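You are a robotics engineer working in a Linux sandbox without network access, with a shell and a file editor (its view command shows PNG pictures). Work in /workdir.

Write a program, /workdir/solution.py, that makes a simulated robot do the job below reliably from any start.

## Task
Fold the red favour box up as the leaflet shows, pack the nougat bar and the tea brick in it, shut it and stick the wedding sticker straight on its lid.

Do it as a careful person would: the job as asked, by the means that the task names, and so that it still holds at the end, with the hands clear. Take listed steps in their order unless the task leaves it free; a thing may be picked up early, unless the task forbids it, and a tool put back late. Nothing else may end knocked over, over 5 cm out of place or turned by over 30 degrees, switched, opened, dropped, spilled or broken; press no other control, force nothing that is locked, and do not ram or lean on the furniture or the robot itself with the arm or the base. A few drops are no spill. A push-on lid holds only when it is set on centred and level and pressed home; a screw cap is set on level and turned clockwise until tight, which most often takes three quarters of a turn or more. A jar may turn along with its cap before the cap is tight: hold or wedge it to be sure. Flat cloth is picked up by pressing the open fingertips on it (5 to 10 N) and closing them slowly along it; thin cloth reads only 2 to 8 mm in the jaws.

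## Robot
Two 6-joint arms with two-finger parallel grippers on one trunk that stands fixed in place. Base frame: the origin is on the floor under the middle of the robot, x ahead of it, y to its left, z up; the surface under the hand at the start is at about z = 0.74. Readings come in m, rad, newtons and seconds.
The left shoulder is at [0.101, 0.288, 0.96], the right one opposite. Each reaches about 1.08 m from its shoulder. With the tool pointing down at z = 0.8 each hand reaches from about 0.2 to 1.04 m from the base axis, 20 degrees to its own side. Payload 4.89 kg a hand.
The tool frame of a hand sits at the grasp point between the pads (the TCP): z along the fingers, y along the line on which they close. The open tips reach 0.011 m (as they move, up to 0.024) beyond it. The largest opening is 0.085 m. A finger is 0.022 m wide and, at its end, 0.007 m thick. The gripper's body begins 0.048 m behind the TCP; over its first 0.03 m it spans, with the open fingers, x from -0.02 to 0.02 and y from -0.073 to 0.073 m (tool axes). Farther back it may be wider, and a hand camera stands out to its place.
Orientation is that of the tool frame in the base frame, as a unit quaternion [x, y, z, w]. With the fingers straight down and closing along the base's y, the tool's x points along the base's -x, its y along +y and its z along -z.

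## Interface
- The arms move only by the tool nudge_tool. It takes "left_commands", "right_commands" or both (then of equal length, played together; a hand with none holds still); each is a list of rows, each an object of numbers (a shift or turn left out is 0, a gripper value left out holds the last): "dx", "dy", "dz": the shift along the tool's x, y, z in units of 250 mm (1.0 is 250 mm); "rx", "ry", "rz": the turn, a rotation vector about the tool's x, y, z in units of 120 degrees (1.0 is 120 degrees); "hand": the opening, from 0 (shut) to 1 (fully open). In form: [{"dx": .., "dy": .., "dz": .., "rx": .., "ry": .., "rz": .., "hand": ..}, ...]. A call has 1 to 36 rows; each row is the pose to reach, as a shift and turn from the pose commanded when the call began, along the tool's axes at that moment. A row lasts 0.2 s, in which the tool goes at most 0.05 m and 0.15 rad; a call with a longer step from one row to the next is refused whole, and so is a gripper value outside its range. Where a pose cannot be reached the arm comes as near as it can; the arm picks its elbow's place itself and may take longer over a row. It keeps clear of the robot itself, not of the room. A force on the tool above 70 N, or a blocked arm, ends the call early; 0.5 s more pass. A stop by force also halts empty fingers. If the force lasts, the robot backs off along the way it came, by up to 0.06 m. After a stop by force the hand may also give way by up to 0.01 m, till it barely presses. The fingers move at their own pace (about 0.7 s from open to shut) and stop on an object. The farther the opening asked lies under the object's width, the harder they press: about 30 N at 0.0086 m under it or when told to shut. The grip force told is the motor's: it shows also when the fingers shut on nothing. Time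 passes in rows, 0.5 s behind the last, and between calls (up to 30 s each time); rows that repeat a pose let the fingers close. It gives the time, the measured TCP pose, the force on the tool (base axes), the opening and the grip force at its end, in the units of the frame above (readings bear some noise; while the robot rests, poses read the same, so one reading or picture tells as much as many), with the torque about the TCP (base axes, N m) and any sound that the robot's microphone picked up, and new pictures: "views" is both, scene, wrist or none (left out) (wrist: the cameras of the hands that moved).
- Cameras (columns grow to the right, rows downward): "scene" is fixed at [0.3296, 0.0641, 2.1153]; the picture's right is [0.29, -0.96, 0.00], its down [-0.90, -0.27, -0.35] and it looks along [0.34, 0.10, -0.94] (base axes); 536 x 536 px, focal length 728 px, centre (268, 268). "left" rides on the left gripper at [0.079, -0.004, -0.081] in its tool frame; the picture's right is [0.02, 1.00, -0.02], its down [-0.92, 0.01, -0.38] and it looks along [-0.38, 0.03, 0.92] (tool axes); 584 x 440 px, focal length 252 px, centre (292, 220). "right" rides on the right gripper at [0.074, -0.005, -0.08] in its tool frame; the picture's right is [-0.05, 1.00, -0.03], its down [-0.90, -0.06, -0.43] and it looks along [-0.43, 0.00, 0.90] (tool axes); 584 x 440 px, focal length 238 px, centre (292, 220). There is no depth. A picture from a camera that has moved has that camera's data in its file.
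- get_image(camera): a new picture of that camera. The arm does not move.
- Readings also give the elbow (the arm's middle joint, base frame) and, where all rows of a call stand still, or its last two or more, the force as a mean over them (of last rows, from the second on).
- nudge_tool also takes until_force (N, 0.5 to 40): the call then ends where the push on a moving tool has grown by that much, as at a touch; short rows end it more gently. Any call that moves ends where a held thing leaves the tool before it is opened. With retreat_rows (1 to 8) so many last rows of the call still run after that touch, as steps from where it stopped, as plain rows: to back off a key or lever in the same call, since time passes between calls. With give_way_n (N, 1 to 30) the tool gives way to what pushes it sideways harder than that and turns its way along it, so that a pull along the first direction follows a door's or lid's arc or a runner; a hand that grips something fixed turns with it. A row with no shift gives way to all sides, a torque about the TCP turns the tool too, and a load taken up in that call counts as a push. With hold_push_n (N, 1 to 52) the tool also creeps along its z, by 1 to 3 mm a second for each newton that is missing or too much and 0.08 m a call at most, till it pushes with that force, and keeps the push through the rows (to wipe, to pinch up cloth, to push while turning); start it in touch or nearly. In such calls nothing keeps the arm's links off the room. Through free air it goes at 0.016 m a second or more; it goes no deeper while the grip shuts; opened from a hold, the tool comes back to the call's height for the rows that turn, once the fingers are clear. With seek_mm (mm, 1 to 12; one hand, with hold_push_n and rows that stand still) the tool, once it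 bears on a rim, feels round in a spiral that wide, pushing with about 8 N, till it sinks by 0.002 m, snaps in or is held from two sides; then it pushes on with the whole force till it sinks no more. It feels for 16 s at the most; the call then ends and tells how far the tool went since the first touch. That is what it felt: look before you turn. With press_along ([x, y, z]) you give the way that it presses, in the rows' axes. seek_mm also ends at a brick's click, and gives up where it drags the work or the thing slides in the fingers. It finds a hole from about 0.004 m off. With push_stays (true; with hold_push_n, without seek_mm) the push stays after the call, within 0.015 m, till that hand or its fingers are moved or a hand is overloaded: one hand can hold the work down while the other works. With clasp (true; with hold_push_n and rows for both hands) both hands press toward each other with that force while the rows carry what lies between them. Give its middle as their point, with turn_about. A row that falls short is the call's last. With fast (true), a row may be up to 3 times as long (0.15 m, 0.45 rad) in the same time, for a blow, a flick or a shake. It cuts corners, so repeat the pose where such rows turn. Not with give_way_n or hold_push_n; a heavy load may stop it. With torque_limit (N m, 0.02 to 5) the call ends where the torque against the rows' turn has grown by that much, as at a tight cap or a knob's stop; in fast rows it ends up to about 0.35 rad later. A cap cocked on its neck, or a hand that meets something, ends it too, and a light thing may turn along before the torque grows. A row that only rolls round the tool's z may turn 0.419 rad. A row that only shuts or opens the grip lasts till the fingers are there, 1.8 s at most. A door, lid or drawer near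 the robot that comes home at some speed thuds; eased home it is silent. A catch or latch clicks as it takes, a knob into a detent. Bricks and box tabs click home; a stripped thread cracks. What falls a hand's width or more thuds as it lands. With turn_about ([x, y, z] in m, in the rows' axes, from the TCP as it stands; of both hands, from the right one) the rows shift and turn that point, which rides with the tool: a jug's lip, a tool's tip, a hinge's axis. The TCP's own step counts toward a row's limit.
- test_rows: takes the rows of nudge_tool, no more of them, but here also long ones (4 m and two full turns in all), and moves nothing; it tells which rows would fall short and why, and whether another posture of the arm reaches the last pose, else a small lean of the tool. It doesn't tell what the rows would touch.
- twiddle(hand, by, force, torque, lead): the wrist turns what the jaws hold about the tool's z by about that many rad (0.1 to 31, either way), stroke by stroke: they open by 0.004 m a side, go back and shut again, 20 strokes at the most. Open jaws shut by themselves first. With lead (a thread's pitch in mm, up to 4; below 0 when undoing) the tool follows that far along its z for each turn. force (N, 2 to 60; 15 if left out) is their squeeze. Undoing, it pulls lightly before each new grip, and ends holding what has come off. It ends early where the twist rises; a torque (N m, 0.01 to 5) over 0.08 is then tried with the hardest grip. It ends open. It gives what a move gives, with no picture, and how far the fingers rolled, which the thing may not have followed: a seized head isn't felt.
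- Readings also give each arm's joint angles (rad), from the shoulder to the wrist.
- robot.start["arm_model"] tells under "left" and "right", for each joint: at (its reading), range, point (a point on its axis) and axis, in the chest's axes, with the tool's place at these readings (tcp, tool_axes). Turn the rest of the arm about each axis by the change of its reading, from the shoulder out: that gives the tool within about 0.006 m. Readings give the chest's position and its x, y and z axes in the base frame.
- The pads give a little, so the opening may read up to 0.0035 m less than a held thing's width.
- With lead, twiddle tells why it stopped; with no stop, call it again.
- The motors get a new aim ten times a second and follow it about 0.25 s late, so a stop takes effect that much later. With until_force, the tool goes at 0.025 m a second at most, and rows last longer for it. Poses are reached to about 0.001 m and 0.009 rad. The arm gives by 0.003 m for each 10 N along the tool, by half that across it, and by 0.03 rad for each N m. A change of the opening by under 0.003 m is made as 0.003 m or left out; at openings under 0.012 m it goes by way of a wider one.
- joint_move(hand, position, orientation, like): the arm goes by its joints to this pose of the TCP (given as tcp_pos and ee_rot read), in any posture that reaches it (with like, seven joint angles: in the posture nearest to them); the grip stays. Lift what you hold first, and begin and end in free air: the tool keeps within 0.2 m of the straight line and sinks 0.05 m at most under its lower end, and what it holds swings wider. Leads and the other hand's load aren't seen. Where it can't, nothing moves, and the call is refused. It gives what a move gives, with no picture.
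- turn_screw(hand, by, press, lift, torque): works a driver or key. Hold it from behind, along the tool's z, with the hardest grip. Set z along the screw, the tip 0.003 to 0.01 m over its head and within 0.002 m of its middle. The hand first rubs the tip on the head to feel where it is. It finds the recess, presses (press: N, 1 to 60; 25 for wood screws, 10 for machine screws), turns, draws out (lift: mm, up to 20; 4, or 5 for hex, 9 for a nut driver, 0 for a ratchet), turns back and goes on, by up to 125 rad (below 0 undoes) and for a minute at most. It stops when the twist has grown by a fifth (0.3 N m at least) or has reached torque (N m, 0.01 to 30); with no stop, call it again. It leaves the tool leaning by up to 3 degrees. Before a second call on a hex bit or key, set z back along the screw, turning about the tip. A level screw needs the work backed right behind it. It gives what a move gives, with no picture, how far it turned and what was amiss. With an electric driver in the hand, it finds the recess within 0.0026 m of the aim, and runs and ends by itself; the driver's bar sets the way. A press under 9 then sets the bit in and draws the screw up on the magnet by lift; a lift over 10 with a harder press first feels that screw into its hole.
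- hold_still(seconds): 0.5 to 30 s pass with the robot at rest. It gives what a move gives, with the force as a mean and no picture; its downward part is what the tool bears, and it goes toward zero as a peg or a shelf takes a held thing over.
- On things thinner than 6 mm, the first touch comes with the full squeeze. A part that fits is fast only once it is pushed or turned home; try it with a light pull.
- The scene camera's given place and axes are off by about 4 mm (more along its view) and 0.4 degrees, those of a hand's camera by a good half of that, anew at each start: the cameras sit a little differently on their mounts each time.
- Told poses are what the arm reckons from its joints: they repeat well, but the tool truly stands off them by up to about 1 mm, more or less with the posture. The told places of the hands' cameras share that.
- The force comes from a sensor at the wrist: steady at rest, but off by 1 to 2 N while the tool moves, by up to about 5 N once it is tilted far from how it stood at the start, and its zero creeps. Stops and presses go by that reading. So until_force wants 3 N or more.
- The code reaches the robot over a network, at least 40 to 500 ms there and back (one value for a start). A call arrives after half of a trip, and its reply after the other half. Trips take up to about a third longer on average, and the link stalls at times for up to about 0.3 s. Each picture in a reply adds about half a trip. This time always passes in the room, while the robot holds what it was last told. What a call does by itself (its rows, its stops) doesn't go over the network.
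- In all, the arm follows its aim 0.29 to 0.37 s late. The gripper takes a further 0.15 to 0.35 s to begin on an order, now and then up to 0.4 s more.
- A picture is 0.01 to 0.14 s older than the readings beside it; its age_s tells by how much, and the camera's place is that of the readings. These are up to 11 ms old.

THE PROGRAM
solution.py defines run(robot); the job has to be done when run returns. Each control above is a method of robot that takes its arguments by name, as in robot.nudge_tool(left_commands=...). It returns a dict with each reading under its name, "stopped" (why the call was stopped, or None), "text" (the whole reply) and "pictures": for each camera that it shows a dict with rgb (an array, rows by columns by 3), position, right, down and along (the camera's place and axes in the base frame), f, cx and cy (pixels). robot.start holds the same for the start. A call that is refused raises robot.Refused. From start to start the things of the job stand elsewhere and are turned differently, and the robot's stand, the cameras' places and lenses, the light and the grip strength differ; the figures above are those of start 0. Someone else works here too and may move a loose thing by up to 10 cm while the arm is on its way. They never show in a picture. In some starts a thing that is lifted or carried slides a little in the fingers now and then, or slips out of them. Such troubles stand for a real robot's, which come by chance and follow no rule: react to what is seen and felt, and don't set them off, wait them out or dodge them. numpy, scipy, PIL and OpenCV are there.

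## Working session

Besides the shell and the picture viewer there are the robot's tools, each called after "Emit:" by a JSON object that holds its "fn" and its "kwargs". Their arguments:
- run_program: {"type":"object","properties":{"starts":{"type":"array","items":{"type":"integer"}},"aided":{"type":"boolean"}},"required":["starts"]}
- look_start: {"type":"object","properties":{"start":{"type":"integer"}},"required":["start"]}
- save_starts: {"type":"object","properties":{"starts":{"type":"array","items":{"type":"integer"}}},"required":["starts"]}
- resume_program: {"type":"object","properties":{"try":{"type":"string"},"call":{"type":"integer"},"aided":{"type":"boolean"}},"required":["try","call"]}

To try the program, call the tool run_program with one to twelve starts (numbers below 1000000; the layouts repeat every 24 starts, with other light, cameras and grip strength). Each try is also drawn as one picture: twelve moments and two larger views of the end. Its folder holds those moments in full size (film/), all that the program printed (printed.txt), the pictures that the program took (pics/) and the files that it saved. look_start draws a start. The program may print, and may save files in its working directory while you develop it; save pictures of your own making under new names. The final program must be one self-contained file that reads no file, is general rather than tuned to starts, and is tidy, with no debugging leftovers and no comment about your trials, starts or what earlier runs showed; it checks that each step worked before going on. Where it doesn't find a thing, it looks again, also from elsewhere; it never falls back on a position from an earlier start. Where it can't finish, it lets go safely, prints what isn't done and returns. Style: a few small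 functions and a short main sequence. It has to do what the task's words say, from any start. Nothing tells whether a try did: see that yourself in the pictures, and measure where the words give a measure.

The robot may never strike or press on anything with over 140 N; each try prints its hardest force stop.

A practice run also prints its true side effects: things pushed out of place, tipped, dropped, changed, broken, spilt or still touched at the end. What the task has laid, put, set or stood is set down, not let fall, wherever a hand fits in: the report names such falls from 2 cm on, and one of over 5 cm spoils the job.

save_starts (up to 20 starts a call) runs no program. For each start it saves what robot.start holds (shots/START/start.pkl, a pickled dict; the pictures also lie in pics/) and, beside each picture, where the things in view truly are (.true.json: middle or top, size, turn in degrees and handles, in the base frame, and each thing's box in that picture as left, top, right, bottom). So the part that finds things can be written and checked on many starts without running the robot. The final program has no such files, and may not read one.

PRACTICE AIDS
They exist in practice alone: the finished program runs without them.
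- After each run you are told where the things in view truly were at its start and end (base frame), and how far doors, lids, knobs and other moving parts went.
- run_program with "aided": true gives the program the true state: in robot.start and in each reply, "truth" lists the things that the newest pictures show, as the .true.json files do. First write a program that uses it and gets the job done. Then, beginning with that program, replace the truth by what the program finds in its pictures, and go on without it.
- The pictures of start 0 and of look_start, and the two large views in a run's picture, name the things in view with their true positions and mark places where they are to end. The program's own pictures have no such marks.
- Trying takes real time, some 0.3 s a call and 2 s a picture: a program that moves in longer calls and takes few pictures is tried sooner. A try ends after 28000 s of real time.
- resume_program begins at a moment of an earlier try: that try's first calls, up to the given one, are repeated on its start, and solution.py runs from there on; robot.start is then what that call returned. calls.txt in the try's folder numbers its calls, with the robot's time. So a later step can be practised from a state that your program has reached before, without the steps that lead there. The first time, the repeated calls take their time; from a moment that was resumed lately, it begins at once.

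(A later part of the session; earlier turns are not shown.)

Emit:
{"fn": "run_program", "kwargs": {"starts": [72,73,74,75,76,77,78,79,80,83]}}

```text
start 72: the program ran to its end; ended at 1159 s after 482 calls; force stops 0; side effects: none; picture: runs/067_start72/film.png
truly, at the start (base frame, m): red favour box middle [0.713, 0.193, 0.742], turned -91.0 degrees; nougat bar middle [0.851, 0.54, 0.75], turned -97.0 degrees; red favour box inside top [0.717, 0.192, 0.743], turned -91.0 degrees; tea brick middle [0.608, 0.49, 0.75], turned 173.0 degrees; wedding sticker middle [0.866, -0.118, 0.815], turned -109.0 degrees; red favour box right front ear middle [0.625, 0.075, 0.742], turned to -0.0 degrees (shut 90.0, open 0.0); red favour box right inner wall middle [0.709, -0.006, 0.742], turned to 0.0 degrees (shut 90.0, open 0.0); red favour box right wall top middle [0.71, 0.029, 0.742], turned to 0.0 degrees (shut 90.0, open 0.0); red favour box right outer wall middle [0.711, 0.063, 0.742], turned to -0.0 degrees (shut 90.0, open 0.0); red favour box front wall middle [0.626, 0.194, 0.742], turned to 0.0 degrees (shut 90.0, open 0.0); red favour box right back ear middle [0.797, 0.072, 0.742], turned to 0.0 degrees (shut 90.0, open 0.0); red favour box left inner wall middle [0.716, 0.391, 0.742], turned to 0.0 degrees (shut 90.0, open 0.0); red favour box left front ear middle [0.629, 0.313, 0.742], turned to -0.0 degrees (shut 90.0, open 0.0); red favour box left wall top middle [0.716, 0.356, 0.742], turned to 0.0 degrees (shut 90.0, open 0.0); label feeder middle [0.909, -0.133, 0.778], turned -109.0 degrees
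truly, at the end (base frame, m): wedding sticker middle [0.667, 0.166, 0.804], turned -90.0 degrees; red favour box left wall top middle [0.664, 0.279, 0.805], turned to 87.9 degrees (shut 90.0, open 0.0); red favour box left inner wall middle [0.664, 0.275, 0.774], turned to 91.5 degrees (shut 90.0, open 0.0); red favour box front wall middle [0.609, 0.184, 0.773], turned to 89.4 degrees (shut 90.0, open 0.0); red favour box tuck flap middle [0.612, 0.184, 0.772], turned to 88.1 degrees (shut 90.0, open 0.0); red favour box lid middle [0.666, 0.184, 0.802], turned to 91.5 degrees (shut 90.0, open 0.0); red favour box back wall middle [0.721, 0.185, 0.773], turned to 90.9 degrees (shut 90.0, open 0.0); red favour box right wall top middle [0.667, 0.09, 0.805], turned to 91.7 degrees (shut 90.0, open 0.0); red favour box right lid wing middle [0.668, 0.099, 0.779], turned to 90.7 degrees (shut 90.0, open 0.0)
truly, parts that move: red favour box right front ear turns from 90 (shut) to 0 (open) degrees: -0 at the start, -27.8 to 140.2 on the way, 89.5 at the end; red favour box right inner wall turns from 90 (shut) to 0 (open) degrees: 0 at the start, 0 to 109.4 on the way, 87.7 at the end; red favour box right wall top turns from 90 (shut) to 0 (open) degrees: 0 at the start, -3.2 to 94.3 on the way, 91.7 at the end; red favour box right outer wall turns from 90 (shut) to 0 (open) degrees: -0 at the start, -0.9 to 90.5 on the way, 89.6 at the end; red favour box front wall turns from 90 (shut) to 0 (open) degrees: 0 at the start, -19.4 to 148.4 on the way, 89.4 at the end; red favour box right back ear turns from 90 (shut) to 0 (open) degrees: 0 at the start, -27.8 to 152 on the way, 89.5 at the end; red favour box left inner wall turns from 90 (shut) to 0 (open) degrees: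 0 at the start, 0 to 110.8 on the way, 91.5 at the end; red favour box left front ear turns from 90 (shut) to 0 (open) degrees: -0 at the start, -27.8 to 139.6 on the way, 89.5 at the end
The box is folded, packed and shut, and the sticker is on its lid.

start 73: the program ran to its end; ended at 1267 s after 488 calls; force stops 0; side effects: none; picture: runs/067_start73/film.png
truly, at the start (base frame, m): red favour box middle [0.739, -0.2, 0.733], turned -84.0 degrees; nougat bar middle [1.026, 0.049, 0.742], turned -157.0 degrees; red favour box inside top [0.744, -0.199, 0.735], turned -84.0 degrees; tea brick middle [0.793, 0.138, 0.742], turned -158.0 degrees; wedding sticker middle [0.715, -0.544, 0.806], turned -118.0 degrees; red favour box right front ear middle [0.665, -0.329, 0.733], turned to -0.0 degrees (shut 90.0, open 0.0); red favour box front wall middle [0.651, -0.21, 0.733], turned to 0.0 degrees (shut 90.0, open 0.0); red favour box right outer wall middle [0.754, -0.33, 0.733], turned to -0.0 degrees (shut 90.0, open 0.0); red favour box right wall top middle [0.758, -0.366, 0.733], turned to 0.0 degrees (shut 90.0, open 0.0); red favour box right inner wall middle [0.761, -0.401, 0.733], turned to 0.0 degrees (shut 90.0, open 0.0); red favour box left front ear middle [0.639, -0.09, 0.733], turned to -0.0 degrees (shut 90.0, open 0.0); red favour box left inner wall middle [0.717, 0.001, 0.733], turned to 0.0 degrees (shut 90.0, open 0.0); red favour box right back ear middle [0.84, -0.31, 0.733], turned to 0.0 degrees (shut 90.0, open 0.0); red favour box left wall top middle [0.721, -0.034, 0.733], turned to 0.0 degrees (shut 90.0, open 0.0); red favour box left outer wall middle [0.725, -0.069, 0.733], turned to -0.0 degrees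 (shut 90.0, open 0.0); red favour box back wall middle [0.828, -0.19, 0.733], turned to -0.0 degrees (shut 90.0, open 0.0)
truly, at the end (base frame, m): wedding sticker middle [0.724, -0.187, 0.797], turned -99.0 degrees; red favour box right wall top middle [0.714, -0.262, 0.798], turned to 88.6 degrees (shut 90.0, open 0.0); red favour box right outer wall middle [0.714, -0.265, 0.766], turned to 89.6 degrees (shut 90.0, open 0.0); red favour box right inner wall middle [0.715, -0.258, 0.766], turned to 90.7 degrees (shut 90.0, open 0.0); red favour box right lid wing middle [0.717, -0.254, 0.771], turned to 90.4 degrees (shut 90.0, open 0.0); red favour box front wall middle [0.67, -0.16, 0.765], turned to 89.4 degrees (shut 90.0, open 0.0); red favour box tuck flap middle [0.673, -0.16, 0.764], turned to 88.1 degrees (shut 90.0, open 0.0); red favour box lid middle [0.727, -0.167, 0.795], turned to 91.5 degrees (shut 90.0, open 0.0); label feeder middle [0.755, -0.565, 0.769], turned -118.0 degrees
truly, parts that move: red favour box right front ear turns from 90 (shut) to 0 (open) degrees: -0 at the start, -25 to 139.5 on the way, 89.5 at the end; red favour box front wall turns from 90 (shut) to 0 (open) degrees: 0 at the start, -19.1 to 147 on the way, 89.4 at the end; red favour box right outer wall turns from 90 (shut) to 0 (open) degrees: -0 at the start, -0.2 to 92.1 on the way, 89.6 at the end; red favour box right wall top turns from 90 (shut) to 0 (open) degrees: 0 at the start, -3.1 to 90.3 on the way, 88.6 at the end; red favour box right inner wall turns from 90 (shut) to 0 (open) degrees: 0 at the start, 0 to 110.9 on the way, 90.7 at the end; red favour box left front ear turns from 90 (shut) to 0 (open) degrees: -0 at the start, -25 to 140.4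 on the way, 89.5 at the end; red favour box left inner wall turns from 90 (shut) to 0 (open) degrees: 0 at the start, 0 to 107.9 on the way, 87 at the end; red favour box right back ear turns from 90 (shut) to 0 (open) degrees: 0 at the start, -28.5 to 154.7 on the way, 89.5 at the end
The box is folded, packed and shut, and the sticker is on its lid.

start 74: the program ran to its end; ended at 1050 s after 477 calls; force stops 0; side effects: none; picture: runs/067_start74/film.png
truly, at the start (base frame, m): red favour box middle [0.723, -0.143, 0.732], turned -99.0 degrees; nougat bar middle [0.924, 0.125, 0.74], turned -104.0 degrees; red favour box inside top [0.727, -0.144, 0.733], turned -99.0 degrees; tea brick middle [1.065, 0.115, 0.74], turned -87.0 degrees; wedding sticker middle [0.832, -0.452, 0.805], turned -100.0 degrees; red favour box right front ear middle [0.619, -0.248, 0.732], turned to -0.0 degrees (shut 90.0, open 0.0); red favour box right inner wall middle [0.692, -0.343, 0.732], turned to 0.0 degrees (shut 90.0, open 0.0); red favour box right wall top middle [0.697, -0.308, 0.732], turned to 0.0 degrees (shut 90.0, open 0.0); red favour box right outer wall middle [0.703, -0.273, 0.732], turned to -0.0 degrees (shut 90.0, open 0.0); red favour box left front ear middle [0.656, -0.012, 0.732], turned to -0.0 degrees (shut 90.0, open 0.0); red favour box left inner wall middle [0.754, 0.057, 0.732], turned to 0.0 degrees (shut 90.0, open 0.0); red favour box left wall top middle [0.749, 0.022, 0.732], turned to 0.0 degrees (shut 90.0, open 0.0); red favour box left outer wall middle [0.743, -0.014, 0.732], turned to -0.0 degrees (shut 90.0, open 0.0); red favour box front wall middle [0.636, -0.13, 0.732], turned to -0.0 degrees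 (shut 90.0, open 0.0); red favour box right back ear middle [0.791, -0.275, 0.732], turned to 0.0 degrees (shut 90.0, open 0.0); red favour box left back ear middle [0.828, -0.039, 0.732], turned to 0.0 degrees (shut 90.0, open 0.0)
truly, at the end (base frame, m): wedding sticker middle [0.74, -0.109, 0.797], turned -95.0 degrees; red favour box right wall top middle [0.733, -0.184, 0.797], turned to 92.1 degrees (shut 90.0, open 0.0); red favour box right outer wall middle [0.733, -0.188, 0.765], turned to 89.6 degrees (shut 90.0, open 0.0); red favour box right inner wall middle [0.733, -0.18, 0.765], turned to 87.3 degrees (shut 90.0, open 0.0)
truly, parts that move: red favour box right front ear turns from 90 (shut) to 0 (open) degrees: -0 at the start, -25.5 to 139.8 on the way, 89.5 at the end; red favour box right inner wall turns from 90 (shut) to 0 (open) degrees: 0 at the start, 0 to 99.8 on the way, 87.3 at the end; red favour box right wall top turns from 90 (shut) to 0 (open) degrees: 0 at the start, -3.4 to 96.4 on the way, 92.1 at the end; red favour box right outer wall turns from 90 (shut) to 0 (open) degrees: -0 at the start, -0.6 to 90.4 on the way, 89.6 at the end; red favour box left front ear turns from 90 (shut) to 0 (open) degrees: -0 at the start, -25.5 to 139.9 on the way, 89.5 at the end; red favour box left inner wall turns from 90 (shut) to 0 (open) degrees: 0 at the start, 0 to 110.8 on the way, 94.1 at the end; red favour box left wall top turns from 90 (shut) to 0 (open) degrees: 0 at the start, -3.2 to 89.3 on the way, 85.2 at the end; red favour box left outer wall turns from 90 (shut) to 0 (open) degrees: -0 at the start, -0.1 to 91.8 on the way, 89.6 at the end
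The box is folded, packed and shut, and the sticker is on its lid.

start 75: the program ran to its end; ended at 1029 s after 471 calls; force stops 0; side effects: none; picture: runs/067_start75/film.png
truly, at the start (base frame, m): red favour box middle [0.701, 0.154, 0.746], turned -92.0 degrees; nougat bar middle [0.678, 0.488, 0.754], turned 11.0 degrees; red favour box inside top [0.705, 0.154, 0.747], turned -92.0 degrees; tea brick middle [0.832, 0.472, 0.754], turned 110.0 degrees; wedding sticker middle [0.881, -0.061, 0.819], turned -77.0 degrees; red favour box left inner wall middle [0.71, 0.353, 0.746], turned to 0.0 degrees (shut 90.0, open 0.0); red favour box left wall top middle [0.708, 0.318, 0.746], turned to 0.0 degrees (shut 90.0, open 0.0); red favour box left front ear middle [0.622, 0.275, 0.746], turned to -0.0 degrees (shut 90.0, open 0.0); red favour box right front ear middle [0.612, 0.041, 0.746], turned to -0.0 degrees (shut 90.0, open 0.0); red favour box left outer wall middle [0.707, 0.283, 0.746], turned to -0.0 degrees (shut 90.0, open 0.0); red favour box right inner wall middle [0.693, -0.044, 0.746], turned to 0.0 degrees (shut 90.0, open 0.0); red favour box right wall top middle [0.694, -0.009, 0.746], turned to 0.0 degrees (shut 90.0, open 0.0); red favour box right outer wall middle [0.696, 0.026, 0.746], turned to -0.0 degrees (shut 90.0, open 0.0); red favour box left back ear middle [0.791, 0.268, 0.746], turned to 0.0 degrees (shut 90.0, open 0.0); red favour box front wall middle [0.616, 0.158, 0.746], turned to 0.0 degrees (shut 90.0, open 0.0); red favour box right back ear middle [0.781, 0.033, 0.746], turned to 0.0 degrees (shut 90.0, open 0.0)
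truly, at the end (base frame, m): wedding sticker middle [0.677, 0.177, 0.809], turned -90.0 degrees; red favour box left wall top middle [0.669, 0.291, 0.809], turned to 88.4 degrees (shut 90.0, open 0.0); red favour box left outer wall middle [0.669, 0.295, 0.778], turned to 89.6 degrees (shut 90.0, open 0.0); red favour box left lid wing middle [0.671, 0.283, 0.784], turned to 89.8 degrees (shut 90.0, open 0.0); red favour box front wall middle [0.617, 0.197, 0.777], turned to 89.4 degrees (shut 90.0, open 0.0); red favour box tuck flap middle [0.62, 0.197, 0.776], turned to 88.1 degrees (shut 90.0, open 0.0); red favour box lid middle [0.672, 0.198, 0.807], turned to 91.5 degrees (shut 90.0, open 0.0); red favour box back wall middle [0.725, 0.199, 0.778], turned to 91.0 degrees (shut 90.0, open 0.0); red favour box right wall top middle [0.673, 0.104, 0.809], turned to 92.0 degrees (shut 90.0, open 0.0); red favour box right lid wing middle [0.674, 0.113, 0.784], turned to 91.1 degrees (shut 90.0, open 0.0); red favour box right inner wall middle [0.673, 0.108, 0.778], turned to 87.4 degrees (shut 90.0, open 0.0); red favour box right outer wall middle [0.673, 0.101, 0.778], turned to 89.6 degrees (shut 90.0, open 0.0)
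truly, parts that move: red favour box left inner wall turns from 90 (shut) to 0 (open) degrees: 0 at the start, 0 to 110.6 on the way, 90.9 at the end; red favour box left wall top turns from 90 (shut) to 0 (open) degrees: 0 at the start, -3.5 to 90.4 on the way, 88.4 at the end; red favour box left front ear turns from 90 (shut) to 0 (open) degrees: -0 at the start, -27.8 to 139.8 on the way, 89.5 at the end; red favour box right front ear turns from 90 (shut) to 0 (open) degrees: -0 at the start, -27.8 to 140.2 on the way, 89.5 at the end; red favour box left outer wall turns from 90 (shut) to 0 (open) degrees: -0 at the start, -0 to 91.9 on the way, 89.6 at the end; red favour box right inner wall turns from 90 (shut) to 0 (open) degrees: 0 at the start, 0 to 105.6 on the way, 87.4 at the end; red favour box right wall top turns from 90 (shut) to 0 (open) degrees: 0 at the start, -3.4 to 98.9 on the way, 92 at the end; red favour box right outer wall turns from 90 (shut) to 0 (open) degrees: -0 at the start, -1.7 to 90.4 on the way, 89.6 at the end
The box is folded, packed and shut, and the sticker is on its lid.

start 76: the program ran to its end; ended at 1131 s after 472 calls; force stops 0; side effects: none; picture: runs/067_start76/film.png
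truly, at the start (base frame, m): red favour box middle [0.708, -0.11, 0.735], turned -98.0 degrees; nougat bar middle [0.883, 0.161, 0.744], turned -127.0 degrees; red favour box inside top [0.712, -0.111, 0.737], turned -98.0 degrees; tea brick middle [0.821, 0.261, 0.744], turned 17.0 degrees; wedding sticker middle [0.964, -0.321, 0.808], turned -86.0 degrees; red favour box right inner wall middle [0.679, -0.309, 0.735], turned to 0.0 degrees (shut 90.0, open 0.0); red favour box right wall top middle [0.684, -0.273, 0.735], turned to 0.0 degrees (shut 90.0, open 0.0); red favour box right outer wall middle [0.69, -0.237, 0.735], turned to -0.0 degrees (shut 90.0, open 0.0); red favour box right front ear middle [0.607, -0.211, 0.735], turned to -0.0 degrees (shut 90.0, open 0.0); red favour box left front ear middle [0.64, 0.016, 0.735], turned to -0.0 degrees (shut 90.0, open 0.0); red favour box left inner wall middle [0.737, 0.088, 0.735], turned to 0.0 degrees (shut 90.0, open 0.0); red favour box right back ear middle [0.776, -0.236, 0.735], turned to 0.0 degrees (shut 90.0, open 0.0); red favour box left wall top middle [0.732, 0.052, 0.735], turned to 0.0 degrees (shut 90.0, open 0.0); red favour box left outer wall middle [0.727, 0.016, 0.735], turned to -0.0 degrees (shut 90.0, open 0.0); red favour box front wall middle [0.623, -0.098, 0.735], turned to -0.0 degrees (shut 90.0, open 0.0); red favour box back wall middle [0.794, -0.123, 0.735], turned to -0.0 degrees (shut 90.0, open 0.0)
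truly, at the end (base frame, m): wedding sticker middle [0.703, -0.131, 0.801], turned -93.0 degrees; red favour box right wall top middle [0.701, -0.202, 0.802], turned to 92.6 degrees (shut 90.0, open 0.0); red favour box right outer wall middle [0.701, -0.205, 0.769], turned to 89.6 degrees (shut 90.0, open 0.0); red favour box right inner wall middle [0.701, -0.198, 0.769], turned to 86.7 degrees (shut 90.0, open 0.0); red favour box right lid wing middle [0.702, -0.193, 0.775], turned to 91.4 degrees (shut 90.0, open 0.0); red favour box front wall middle [0.65, -0.109, 0.768], turned to 89.3 degrees (shut 90.0, open 0.0); red favour box tuck flap middle [0.653, -0.109, 0.767], turned to 88.1 degrees (shut 90.0, open 0.0)
truly, parts that move: red favour box right inner wall turns from 90 (shut) to 0 (open) degrees: 0 at the start, 0 to 108.1 on the way, 86.7 at the end; red favour box right wall top turns from 90 (shut) to 0 (open) degrees: 0 at the start, -3.3 to 96.8 on the way, 92.6 at the end; red favour box right outer wall turns from 90 (shut) to 0 (open) degrees: -0 at the start, -1 to 90.4 on the way, 89.6 at the end; red favour box right front ear turns from 90 (shut) to 0 (open) degrees: -0 at the start, -27.3 to 140.1 on the way, 89.5 at the end; red favour box left front ear turns from 90 (shut) to 0 (open) degrees: -0 at the start, -27.3 to 137.2 on the way, 89.5 at the end; red favour box left inner wall turns from 90 (shut) to 0 (open) degrees: 0 at the start, 0 to 110.9 on the way, 94.4 at the end; red favour box right back ear turns from 90 (shut) to 0 (open) degrees: 0 at the start, -27.9 to 152.2 on the way, 89.5 at the end; red favour box left wall top turns from 90 (shut) to 0 (open) degrees: 0 at the start, -3.3 to 88.7 on the way, 85 at the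 end
The box is folded, packed and shut, and the sticker is on its lid.

start 77: the program ran to its end; ended at 1143 s after 493 calls; force stops 0; side effects: none; picture: runs/067_start77/film.png
truly, at the start (base frame, m): red favour box middle [0.77, 0.246, 0.75], turned -72.0 degrees; nougat bar middle [0.792, 0.589, 0.759], turned 21.0 degrees; red favour box inside top [0.774, 0.247, 0.752], turned -72.0 degrees; tea brick middle [0.565, 0.597, 0.759], turned 66.0 degrees; wedding sticker middle [0.913, -0.065, 0.823], turned -89.0 degrees; red favour box left inner wall middle [0.712, 0.429, 0.75], turned to 0.0 degrees (shut 90.0, open 0.0); red favour box left front ear middle [0.651, 0.332, 0.75], turned to -0.0 degrees (shut 90.0, open 0.0); red favour box left wall top middle [0.722, 0.398, 0.75], turned to 0.0 degrees (shut 90.0, open 0.0); red favour box left outer wall middle [0.732, 0.366, 0.75], turned to -0.0 degrees (shut 90.0, open 0.0); red favour box right front ear middle [0.723, 0.107, 0.75], turned to -0.0 degrees (shut 90.0, open 0.0); red favour box left back ear middle [0.817, 0.385, 0.75], turned to 0.0 degrees (shut 90.0, open 0.0); red favour box front wall middle [0.686, 0.219, 0.75], turned to 0.0 degrees (shut 90.0, open 0.0); red favour box right inner wall middle [0.828, 0.063, 0.75], turned to 0.0 degrees (shut 90.0, open 0.0); red favour box right wall top middle [0.818, 0.094, 0.75], turned to 0.0 degrees (shut 90.0, open 0.0); red favour box right outer wall middle [0.808, 0.126, 0.75], turned to -0.0 degrees (shut 90.0, open 0.0)
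truly, at the end (base frame, m): wedding sticker middle [0.684, 0.205, 0.81], turned -88.0 degrees; red favour box left wall top middle [0.671, 0.319, 0.81], turned to 91.2 degrees (shut 90.0, open 0.0); red favour box left outer wall middle [0.67, 0.322, 0.78], turned to 89.5 degrees (shut 90.0, open 0.0); red favour box front wall middle [0.619, 0.221, 0.78], turned to 89.4 degrees (shut 90.0, open 0.0); red favour box left lid wing middle [0.673, 0.311, 0.786], turned to 89.5 degrees (shut 90.0, open 0.0); red favour box tuck flap middle [0.622, 0.222, 0.779], turned to 88.1 degrees (shut 90.0, open 0.0); red favour box lid middle [0.679, 0.226, 0.808], turned to 91.5 degrees (shut 90.0, open 0.0); red favour box back wall middle [0.736, 0.231, 0.78], turned to 90.8 degrees (shut 90.0, open 0.0); red favour box right wall top middle [0.686, 0.133, 0.81], turned to 91.6 degrees (shut 90.0, open 0.0); red favour box right lid wing middle [0.686, 0.142, 0.786], turned to 89.6 degrees (shut 90.0, open 0.0); red favour box right inner wall middle [0.685, 0.137, 0.781], turned to 87.7 degrees (shut 90.0, open 0.0); red favour box right outer wall middle [0.686, 0.13, 0.78], turned to 89.5 degrees (shut 90.0, open 0.0)
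truly, parts that move: red favour box left inner wall turns from 90 (shut) to 0 (open) degrees: 0 at the start, 0 to 110.9 on the way, 88.1 at the end; red favour box left front ear turns from 90 (shut) to 0 (open) degrees: -0 at the start, -24.5 to 139.3 on the way, 89.5 at the end; red favour box left wall top turns from 90 (shut) to 0 (open) degrees: 0 at the start, -3 to 93.9 on the way, 91.2 at the end; red favour box left outer wall turns from 90 (shut) to 0 (open) degrees: -0 at the start, -0.1 to 91.9 on the way, 89.5 at the end; red favour box right front ear turns from 90 (shut) to 0 (open) degrees: -0 at the start, -24.5 to 140.2 on the way, 89.5 at the end; red favour box left back ear turns from 90 (shut) to 0 (open) degrees: 0 at the start, -28.3 to 153.2 on the way, 89.5 at the end; red favour box front wall turns from 90 (shut) to 0 (open) degrees: 0 at the start, -19 to 146.9 on the way, 89.4 at the end; red favour box right inner wall turns from 90 (shut) to 0 (open) degrees: 0 at the start, 0 to 109.7 on the way, 87.7 at the end
The box is folded, packed and shut, and the sticker is on its lid.

start 78: the program ran to its end; ended at 562 s after 239 calls; force stops 0; side effects: none; picture: runs/067_start78/film.png
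truly, at the start (base frame, m): red favour box middle [0.763, -0.092, 0.749], turned -117.0 degrees; nougat bar middle [1.002, 0.125, 0.757], turned -27.0 degrees; red favour box inside top [0.767, -0.094, 0.75], turned -117.0 degrees; tea brick middle [0.995, 0.01, 0.757], turned -23.0 degrees; wedding sticker middle [0.943, -0.456, 0.822], turned -104.0 degrees; red favour box left front ear middle [0.74, 0.055, 0.749], turned to -0.0 degrees (shut 90.0, open 0.0); red favour box left inner wall middle [0.856, 0.088, 0.749], turned to 0.0 degrees (shut 90.0, open 0.0); red favour box left wall top middle [0.84, 0.057, 0.749], turned to 0.0 degrees (shut 90.0, open 0.0); red favour box left outer wall middle [0.824, 0.025, 0.749], turned to -0.0 degrees (shut 90.0, open 0.0); red favour box front wall middle [0.684, -0.051, 0.749], turned to 0.0 degrees (shut 90.0, open 0.0); red favour box right inner wall middle [0.67, -0.271, 0.749], turned to 0.0 degrees (shut 90.0, open 0.0); red favour box right wall top middle [0.686, -0.24, 0.749], turned to 0.0 degrees (shut 90.0, open 0.0); red favour box right front ear middle [0.63, -0.158, 0.749], turned to -0.0 degrees (shut 90.0, open 0.0); red favour box right outer wall middle [0.703, -0.208, 0.749], turned to -0.0 degrees (shut 90.0, open 0.0); red favour box left back ear middle [0.897, -0.026, 0.749], turned to 0.0 degrees (shut 90.0, open 0.0); red favour box right back ear middle [0.786, -0.239, 0.749], turned to 0.0 degrees (shut 90.0, open 0.0)
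truly, at the end (base frame, m): red favour box middle [0.746, -0.138, 0.749], turned -90.0 degrees; nougat bar middle [1.002, 0.125, 0.757], turned -27.0 degrees; red favour box inside top [0.751, -0.138, 0.75], turned -90.0 degrees; tea brick middle [0.995, 0.01, 0.757], turned -23.0 degrees; wedding sticker middle [0.943, -0.456, 0.822], turned -104.0 degrees; red favour box tuck flap middle [0.843, -0.139, 0.95], turned to 0.0 degrees (shut 90.0, open 0.0); red favour box right lid wing middle [0.806, -0.238, 0.871], turned to 60.0 degrees (shut 90.0, open 0.0); red favour box left lid wing middle [0.808, -0.037, 0.871], turned to 54.0 degrees (shut 90.0, open 0.0); red favour box right inner wall middle [0.746, -0.244, 0.82], turned to 68.9 degrees (shut 90.0, open 0.0); red favour box lid middle [0.827, -0.139, 0.867], turned to -0.0 degrees (shut 90.0, open 0.0); red favour box right wall top middle [0.745, -0.274, 0.806], turned to 36.3 degrees (shut 90.0, open 0.0); red favour box right front ear middle [0.707, -0.237, 0.784], turned to 79.3 degrees (shut 90.0, open 0.0); red favour box right outer wall middle [0.746, -0.256, 0.776], turned to 54.4 degrees (shut 90.0, open 0.0); red favour box left back ear middle [0.786, -0.041, 0.784], turned to 84.0 degrees (shut 90.0, open 0.0); red favour box left front ear middle [0.709, -0.038, 0.784], turned to 78.1 degrees (shut 90.0, open 0.0); red favour box front wall middle [0.684, -0.138, 0.781], turned to 79.1 degrees (shut 90.0, open 0.0)
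truly, parts that move: red favour box left front ear turns from 90 (shut) to 0 (open) degrees: -0 at the start, -27.8 to 138.9 on the way, 78.1 at the end; red favour box left inner wall turns from 90 (shut) to 0 (open) degrees: 0 at the start, 0 to 1 on the way, 0 at the end; red favour box left wall top turns from 90 (shut) to 0 (open) degrees: 0 at the start, -0.4 to 0.7 on the way, -0 at the end; red favour box left outer wall turns from 90 (shut) to 0 (open) degrees: -0 at the start, -2.2 to 3.7 on the way, 0 at the end; red favour box front wall turns from 90 (shut) to 0 (open) degrees: 0 at the start, -18.5 to 148.2 on the way, 79.1 at the end; red favour box right inner wall turns from 90 (shut) to 0 (open) degrees: 0 at the start, 0 to 115 on the way, 68.9 at the end; red favour box right wall top turns from 90 (shut) to 0 (open) degrees: 0 at the start, -2.9 to 64.8 on the way, 36.3 at the end; red favour box right front ear turns from 90 (shut) to 0 (open) degrees: -0 at the start, -27.8 to 138.9 on the way, 79.3 at the end
Stopped: the tabs of a side wall do not click home. Not done: folding the box, packing the bars, shutting the lid, putting the sticker on, parking the hands.

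start 79: the program ran to its end; ended at 1040 s after 481 calls; force stops 0; side effects: none; picture: runs/067_start79/film.png
truly, at the start (base frame, m): red favour box middle [0.735, -0.068, 0.747], turned -97.0 degrees; nougat bar middle [0.741, 0.25, 0.756], turned -3.0 degrees; red favour box inside top [0.739, -0.068, 0.749], turned -97.0 degrees; tea brick middle [0.901, 0.233, 0.756], turned 99.0 degrees; wedding sticker middle [0.998, -0.313, 0.82], turned -71.0 degrees; red favour box right front ear middle [0.629, -0.174, 0.747], turned to -0.0 degrees (shut 90.0, open 0.0); red favour box left front ear middle [0.659, 0.062, 0.747], turned to -0.0 degrees (shut 90.0, open 0.0); red favour box right wall top middle [0.714, -0.233, 0.747], turned to 0.0 degrees (shut 90.0, open 0.0); red favour box right inner wall middle [0.709, -0.269, 0.747], turned to 0.0 degrees (shut 90.0, open 0.0); red favour box right outer wall middle [0.718, -0.196, 0.747], turned to -0.0 degrees (shut 90.0, open 0.0); red favour box left inner wall middle [0.76, 0.134, 0.747], turned to 0.0 degrees (shut 90.0, open 0.0); red favour box front wall middle [0.643, -0.056, 0.747], turned to 0.0 degrees (shut 90.0, open 0.0); red favour box left wall top middle [0.755, 0.098, 0.747], turned to 0.0 degrees (shut 90.0, open 0.0); red favour box left outer wall middle [0.751, 0.061, 0.747], turned to -0.0 degrees (shut 90.0, open 0.0); red favour box right back ear middle [0.81, -0.197, 0.747], turned to 0.0 degrees (shut 90.0, open 0.0)
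truly, at the end (base frame, m): wedding sticker middle [0.724, -0.088, 0.814], turned -88.0 degrees; red favour box right wall top middle [0.724, -0.161, 0.814], turned to 92.0 degrees (shut 90.0, open 0.0); red favour box right outer wall middle [0.724, -0.164, 0.781], turned to 89.6 degrees (shut 90.0, open 0.0); red favour box right inner wall middle [0.723, -0.157, 0.781], turned to 87.4 degrees (shut 90.0, open 0.0); red favour box right lid wing middle [0.725, -0.153, 0.787], turned to 90.4 degrees (shut 90.0, open 0.0)
truly, parts that move: red favour box right front ear turns from 90 (shut) to 0 (open) degrees: -0 at the start, -26.3 to 140 on the way, 89.5 at the end; red favour box left front ear turns from 90 (shut) to 0 (open) degrees: -0 at the start, -26.3 to 139.9 on the way, 89.5 at the end; red favour box right wall top turns from 90 (shut) to 0 (open) degrees: 0 at the start, -3.4 to 98.2 on the way, 92 at the end; red favour box right inner wall turns from 90 (shut) to 0 (open) degrees: 0 at the start, 0 to 107.9 on the way, 87.4 at the end; red favour box right outer wall turns from 90 (shut) to 0 (open) degrees: -0 at the start, -1.1 to 90.4 on the way, 89.6 at the end; red favour box left inner wall turns from 90 (shut) to 0 (open) degrees: 0 at the start, 0 to 111 on the way, 94.3 at the end; red favour box front wall turns from 90 (shut) to 0 (open) degrees: 0 at the start, -19.6 to 147.5 on the way, 89.4 at the end; red favour box left wall top turns from 90 (shut) to 0 (open) degrees: 0 at the start, -3.3 to 89 on the way, 85 at the end
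The box is folded, packed and shut, and the sticker is on its lid.

start 80: the program ran to its end; ended at 489 s after 190 calls; force stops 0; side effects: none; picture: runs/067_start80/film.png
truly, at the start (base frame, m): red favour box middle [0.718, 0.135, 0.746], turned -86.0 degrees; nougat bar middle [0.739, 0.453, 0.754], turned 14.0 degrees; red favour box inside top [0.722, 0.135, 0.747], turned -86.0 degrees; tea brick middle [0.821, 0.351, 0.754], turned -33.0 degrees; wedding sticker middle [0.871, -0.253, 0.818], turned -87.0 degrees; red favour box right front ear middle [0.641, 0.018, 0.746], turned to -0.0 degrees (shut 90.0, open 0.0); red favour box right inner wall middle [0.733, -0.061, 0.746], turned to 0.0 degrees (shut 90.0, open 0.0); red favour box left inner wall middle [0.704, 0.33, 0.746], turned to 0.0 degrees (shut 90.0, open 0.0); red favour box right wall top middle [0.73, -0.025, 0.746], turned to 0.0 degrees (shut 90.0, open 0.0); red favour box left wall top middle [0.706, 0.294, 0.746], turned to 0.0 degrees (shut 90.0, open 0.0); red favour box right outer wall middle [0.728, 0.012, 0.746], turned to -0.0 degrees (shut 90.0, open 0.0); red favour box left outer wall middle [0.709, 0.257, 0.746], turned to -0.0 degrees (shut 90.0, open 0.0); red favour box left front ear middle [0.624, 0.238, 0.746], turned to -0.0 degrees (shut 90.0, open 0.0); red favour box front wall middle [0.631, 0.128, 0.746], turned to 0.0 degrees (shut 90.0, open 0.0); red favour box left back ear middle [0.796, 0.251, 0.746], turned to 0.0 degrees (shut 90.0, open 0.0); red favour box right back ear middle [0.813, 0.031, 0.746], turned to 0.0 degrees (shut 90.0, open 0.0)
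truly, at the end (base frame, m): red favour box middle [0.693, 0.109, 0.746], turned -84.0 degrees; nougat bar middle [0.739, 0.453, 0.754], turned 14.0 degrees; red favour box inside top [0.696, 0.109, 0.747], turned -84.0 degrees; tea brick middle [0.821, 0.351, 0.754], turned -33.0 degrees; wedding sticker middle [0.871, -0.253, 0.818], turned -87.0 degrees; red favour box tuck flap middle [0.781, 0.118, 0.945], turned to 0.0 degrees (shut 90.0, open 0.0); red favour box left lid wing middle [0.74, 0.211, 0.867], turned to 42.1 degrees (shut 90.0, open 0.0); red favour box lid middle [0.766, 0.117, 0.864], turned to -0.4 degrees (shut 90.0, open 0.0); red favour box right lid wing middle [0.785, 0.016, 0.863], turned to -16.7 degrees (shut 90.0, open 0.0); red favour box left inner wall middle [0.673, 0.288, 0.775], turned to 53.8 degrees (shut 90.0, open 0.0); red favour box front wall middle [0.637, 0.103, 0.779], turned to 87.2 degrees (shut 90.0, open 0.0); red favour box left back ear middle [0.719, 0.203, 0.781], turned to 79.2 degrees (shut 90.0, open 0.0); red favour box right front ear middle [0.669, 0.01, 0.779], turned to 66.6 degrees (shut 90.0, open 0.0); red favour box left front ear middle [0.651, 0.195, 0.779], turned to 79.1 degrees (shut 90.0, open 0.0); red favour box right back ear middle [0.737, 0.026, 0.781], turned to 88.4 degrees (shut 90.0, open 0.0); red favour box back wall middle [0.752, 0.115, 0.779], turned to 80.4 degrees (shut 90.0, open 0.0)
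truly, parts that move: red favour box right front ear turns from 90 (shut) to 0 (open) degrees: -0 at the start, -26.8 to 139.9 on the way, 66.6 at the end; red favour box right inner wall turns from 90 (shut) to 0 (open) degrees: 0 at the start, 0 to 0.6 on the way, 0.3 at the end; red favour box left inner wall turns from 90 (shut) to 0 (open) degrees: 0 at the start, -1.5 to 98.1 on the way, 53.8 at the end; red favour box right wall top turns from 90 (shut) to 0 (open) degrees: 0 at the start, -0.5 to 0.4 on the way, 0.4 at the end; red favour box left wall top turns from 90 (shut) to 0 (open) degrees: 0 at the start, -0.3 to 18.3 on the way, 11.2 at the end; red favour box right outer wall turns from 90 (shut) to 0 (open) degrees: -0 at the start, -0.7 to 2.1 on the way, 0.4 at the end; red favour box left outer wall turns from 90 (shut) to 0 (open) degrees: -0 at the start, -8.5 to 17.9 on the way, 0.4 at the end; red favour box left front ear turns from 90 (shut) to 0 (open) degrees: -0 at the start, -26.8 to 140 on the way, 79.1 at the end
Stopped: the card is not between the fingers. Not done: folding the box, packing the bars, shutting the lid, putting the sticker on, parking the hands.

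start 83: the program ran to its end; ended at 1226 s after 511 calls; force stops 0; side effects: none; picture: runs/067_start83/film.png
truly, at the start (base frame, m): red favour box middle [0.747, -0.036, 0.742], turned -71.0 degrees; nougat bar middle [0.863, 0.383, 0.75], turned 95.0 degrees; red favour box inside top [0.75, -0.035, 0.743], turned -71.0 degrees; tea brick middle [0.978, 0.182, 0.75], turned -162.0 degrees; wedding sticker middle [0.754, -0.33, 0.814], turned -86.0 degrees; red favour box left inner wall middle [0.682, 0.149, 0.742], turned to 0.0 degrees (shut 90.0, open 0.0); red favour box right front ear middle [0.706, -0.174, 0.742], turned to -0.0 degrees (shut 90.0, open 0.0); red favour box left front ear middle [0.629, 0.047, 0.742], turned to -0.0 degrees (shut 90.0, open 0.0); red favour box left wall top middle [0.693, 0.117, 0.742], turned to 0.0 degrees (shut 90.0, open 0.0); red favour box left outer wall middle [0.704, 0.085, 0.742], turned to -0.0 degrees (shut 90.0, open 0.0); label feeder middle [0.799, -0.327, 0.778], turned -86.0 degrees; red favour box front wall middle [0.666, -0.064, 0.742], turned to 0.0 degrees (shut 90.0, open 0.0); red favour box right outer wall middle [0.789, -0.157, 0.742], turned to -0.0 degrees (shut 90.0, open 0.0); red favour box right wall top middle [0.8, -0.189, 0.742], turned to 0.0 degrees (shut 90.0, open 0.0); red favour box right inner wall middle [0.811, -0.221, 0.742], turned to 0.0 degrees (shut 90.0, open 0.0); red favour box left back ear middle [0.787, 0.102, 0.742], turned to 0.0 degrees (shut 90.0, open 0.0)
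truly, at the end (base frame, m): wedding sticker middle [0.729, 0.025, 0.803], turned -86.0 degrees; red favour box left wall top middle [0.714, 0.137, 0.804], turned to 88.7 degrees (shut 90.0, open 0.0)
truly, parts that move: red favour box left inner wall turns from 90 (shut) to 0 (open) degrees: 0 at the start, 0 to 108.6 on the way, 90.6 at the end; red favour box right front ear turns from 90 (shut) to 0 (open) degrees: -0 at the start, -25.7 to 140.2 on the way, 89.5 at the end; red favour box left front ear turns from 90 (shut) to 0 (open) degrees: -0 at the start, -25.5 to 139.6 on the way, 89.5 at the end; red favour box left wall top turns from 90 (shut) to 0 (open) degrees: 0 at the start, -3.1 to 91.5 on the way, 88.7 at the end; red favour box left outer wall turns from 90 (shut) to 0 (open) degrees: -0 at the start, -0 to 91.5 on the way, 89.6 at the end; red favour box front wall turns from 90 (shut) to 0 (open) degrees: 0 at the start, -19.5 to 147.3 on the way, 89.4 at the end; red favour box right outer wall turns from 90 (shut) to 0 (open) degrees: -0 at the start, -1.4 to 90.4 on the way, 89.6 at the end; red favour box right wall top turns from 90 (shut) to 0 (open) degrees: 0 at the start, -3.2 to 97.2 on the way, 91.9 at the end
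The box is folded, packed and shut, and the sticker is on its lid.
```

```bash
cd /workdir; for d in runs/067_*; do echo $d $(cat $d/printed.txt); done; ls runs/067_start72 runs/067_start72/film
```

```text
runs/067_start72 The box is folded, packed and shut, and the sticker is on its lid.
runs/067_start73 The box is folded, packed and shut, and the sticker is on its lid.
runs/067_start74 The box is folded, packed and shut, and the sticker is on its lid.
runs/067_start75 The box is folded, packed and shut, and the sticker is on its lid.
runs/067_start76 The box is folded, packed and shut, and the sticker is on its lid.
runs/067_start77 The box is folded, packed and shut, and the sticker is on its lid.
runs/067_start78 Stopped: the tabs of a side wall do not click home. Not done: folding the box, packing the bars, shutting the lid, putting the sticker on, parking the hands.
runs/067_start79 The box is folded, packed and shut, and the sticker is on its lid.
runs/067_start80 Stopped: the card is not between the fingers. Not done: folding the box, packing the bars, shutting the lid, putting the sticker on, parking the hands.
runs/067_start83 The box is folded, packed and shut, and the sticker is on its lid.
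runs/067_start72:
calls.txt
film
film.png
pics
printed.txt
solution.py

runs/067_start72/film:
00_0s.png
01_65s.png
02_176s.png
03_288s.png
04_420s.png
05_560s.png
06_713s.png
07_883s.png
08_980s.png
09_1043s.png
10_1078s.png
11_1159s.png
```

```bash
cd /workdir; ls; wc -l src/*.py solution.py; cat src/f_run.py; ls runs | tail -30
```

```text
__pycache__
ang.py
aud.sh
brief.py
dev
ed.py
hist.py
last.sh
lg.sh
lgs.sh
mk.sh
mkd.sh
mkt.sh
mont.py
off.sh
pics
reg.sh
runs
shots
side.py
solution.py
src
start0
tab.py
v
   214 src/a_motion.py
    86 src/b_box.py
   482 src/c_sight.py
   539 src/d_fold.py
   186 src/e_pack.py
    28 src/f_run.py
  1522 solution.py
  3057 total


def withdraw(hand):
    """Sets down a bar that the hand carries, lets go and lifts the hand clear."""
    try:
        if hand.width > 15 and holds_bar(hand):
            hand.touch(WORLD, -120 * Z, 7)
        hand.grip(min(hand.width + 12, 85))
        let_go(hand, WORLD, 1000)
    except (Trouble, hand.robot.Refused) as trouble:
        print(f'The {hand.name} hand is not clear: {trouble}.')


STEPS = [(Job.survey, 'finding the box'), (fold_box, 'folding the box'), (pack, 'packing the bars'),
         (shut_lid, 'shutting the lid'), (stick_on, 'putting the sticker on'), (Job.park, 'parking the hands')]


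def run(robot):
    job = Job(robot)
    for done, (step, _) in enumerate(STEPS):
        try:
            step(job)
        except (Trouble, robot.Refused) as trouble:
            print(f"Stopped: {trouble}. Not done: {', '.join(name for _, name in STEPS[done:])}.")
            for hand in job.hand.values():
                withdraw(hand)
            return
    print('The box is folded, packed and shut, and the sticker is on its lid.')
063_start42
064_start42
065_start52
065_start53
065_start55
065_start56
065_start57
065_start58
065_start60
065_start61
066_start62
066_start63
066_start64
066_start65
066_start66
066_start67
066_start68
066_start69
066_start70
066_start71
067_start72
067_start73
067_start74
067_start75
067_start76
067_start77
067_start78
067_start79
067_start80
067_start83
```

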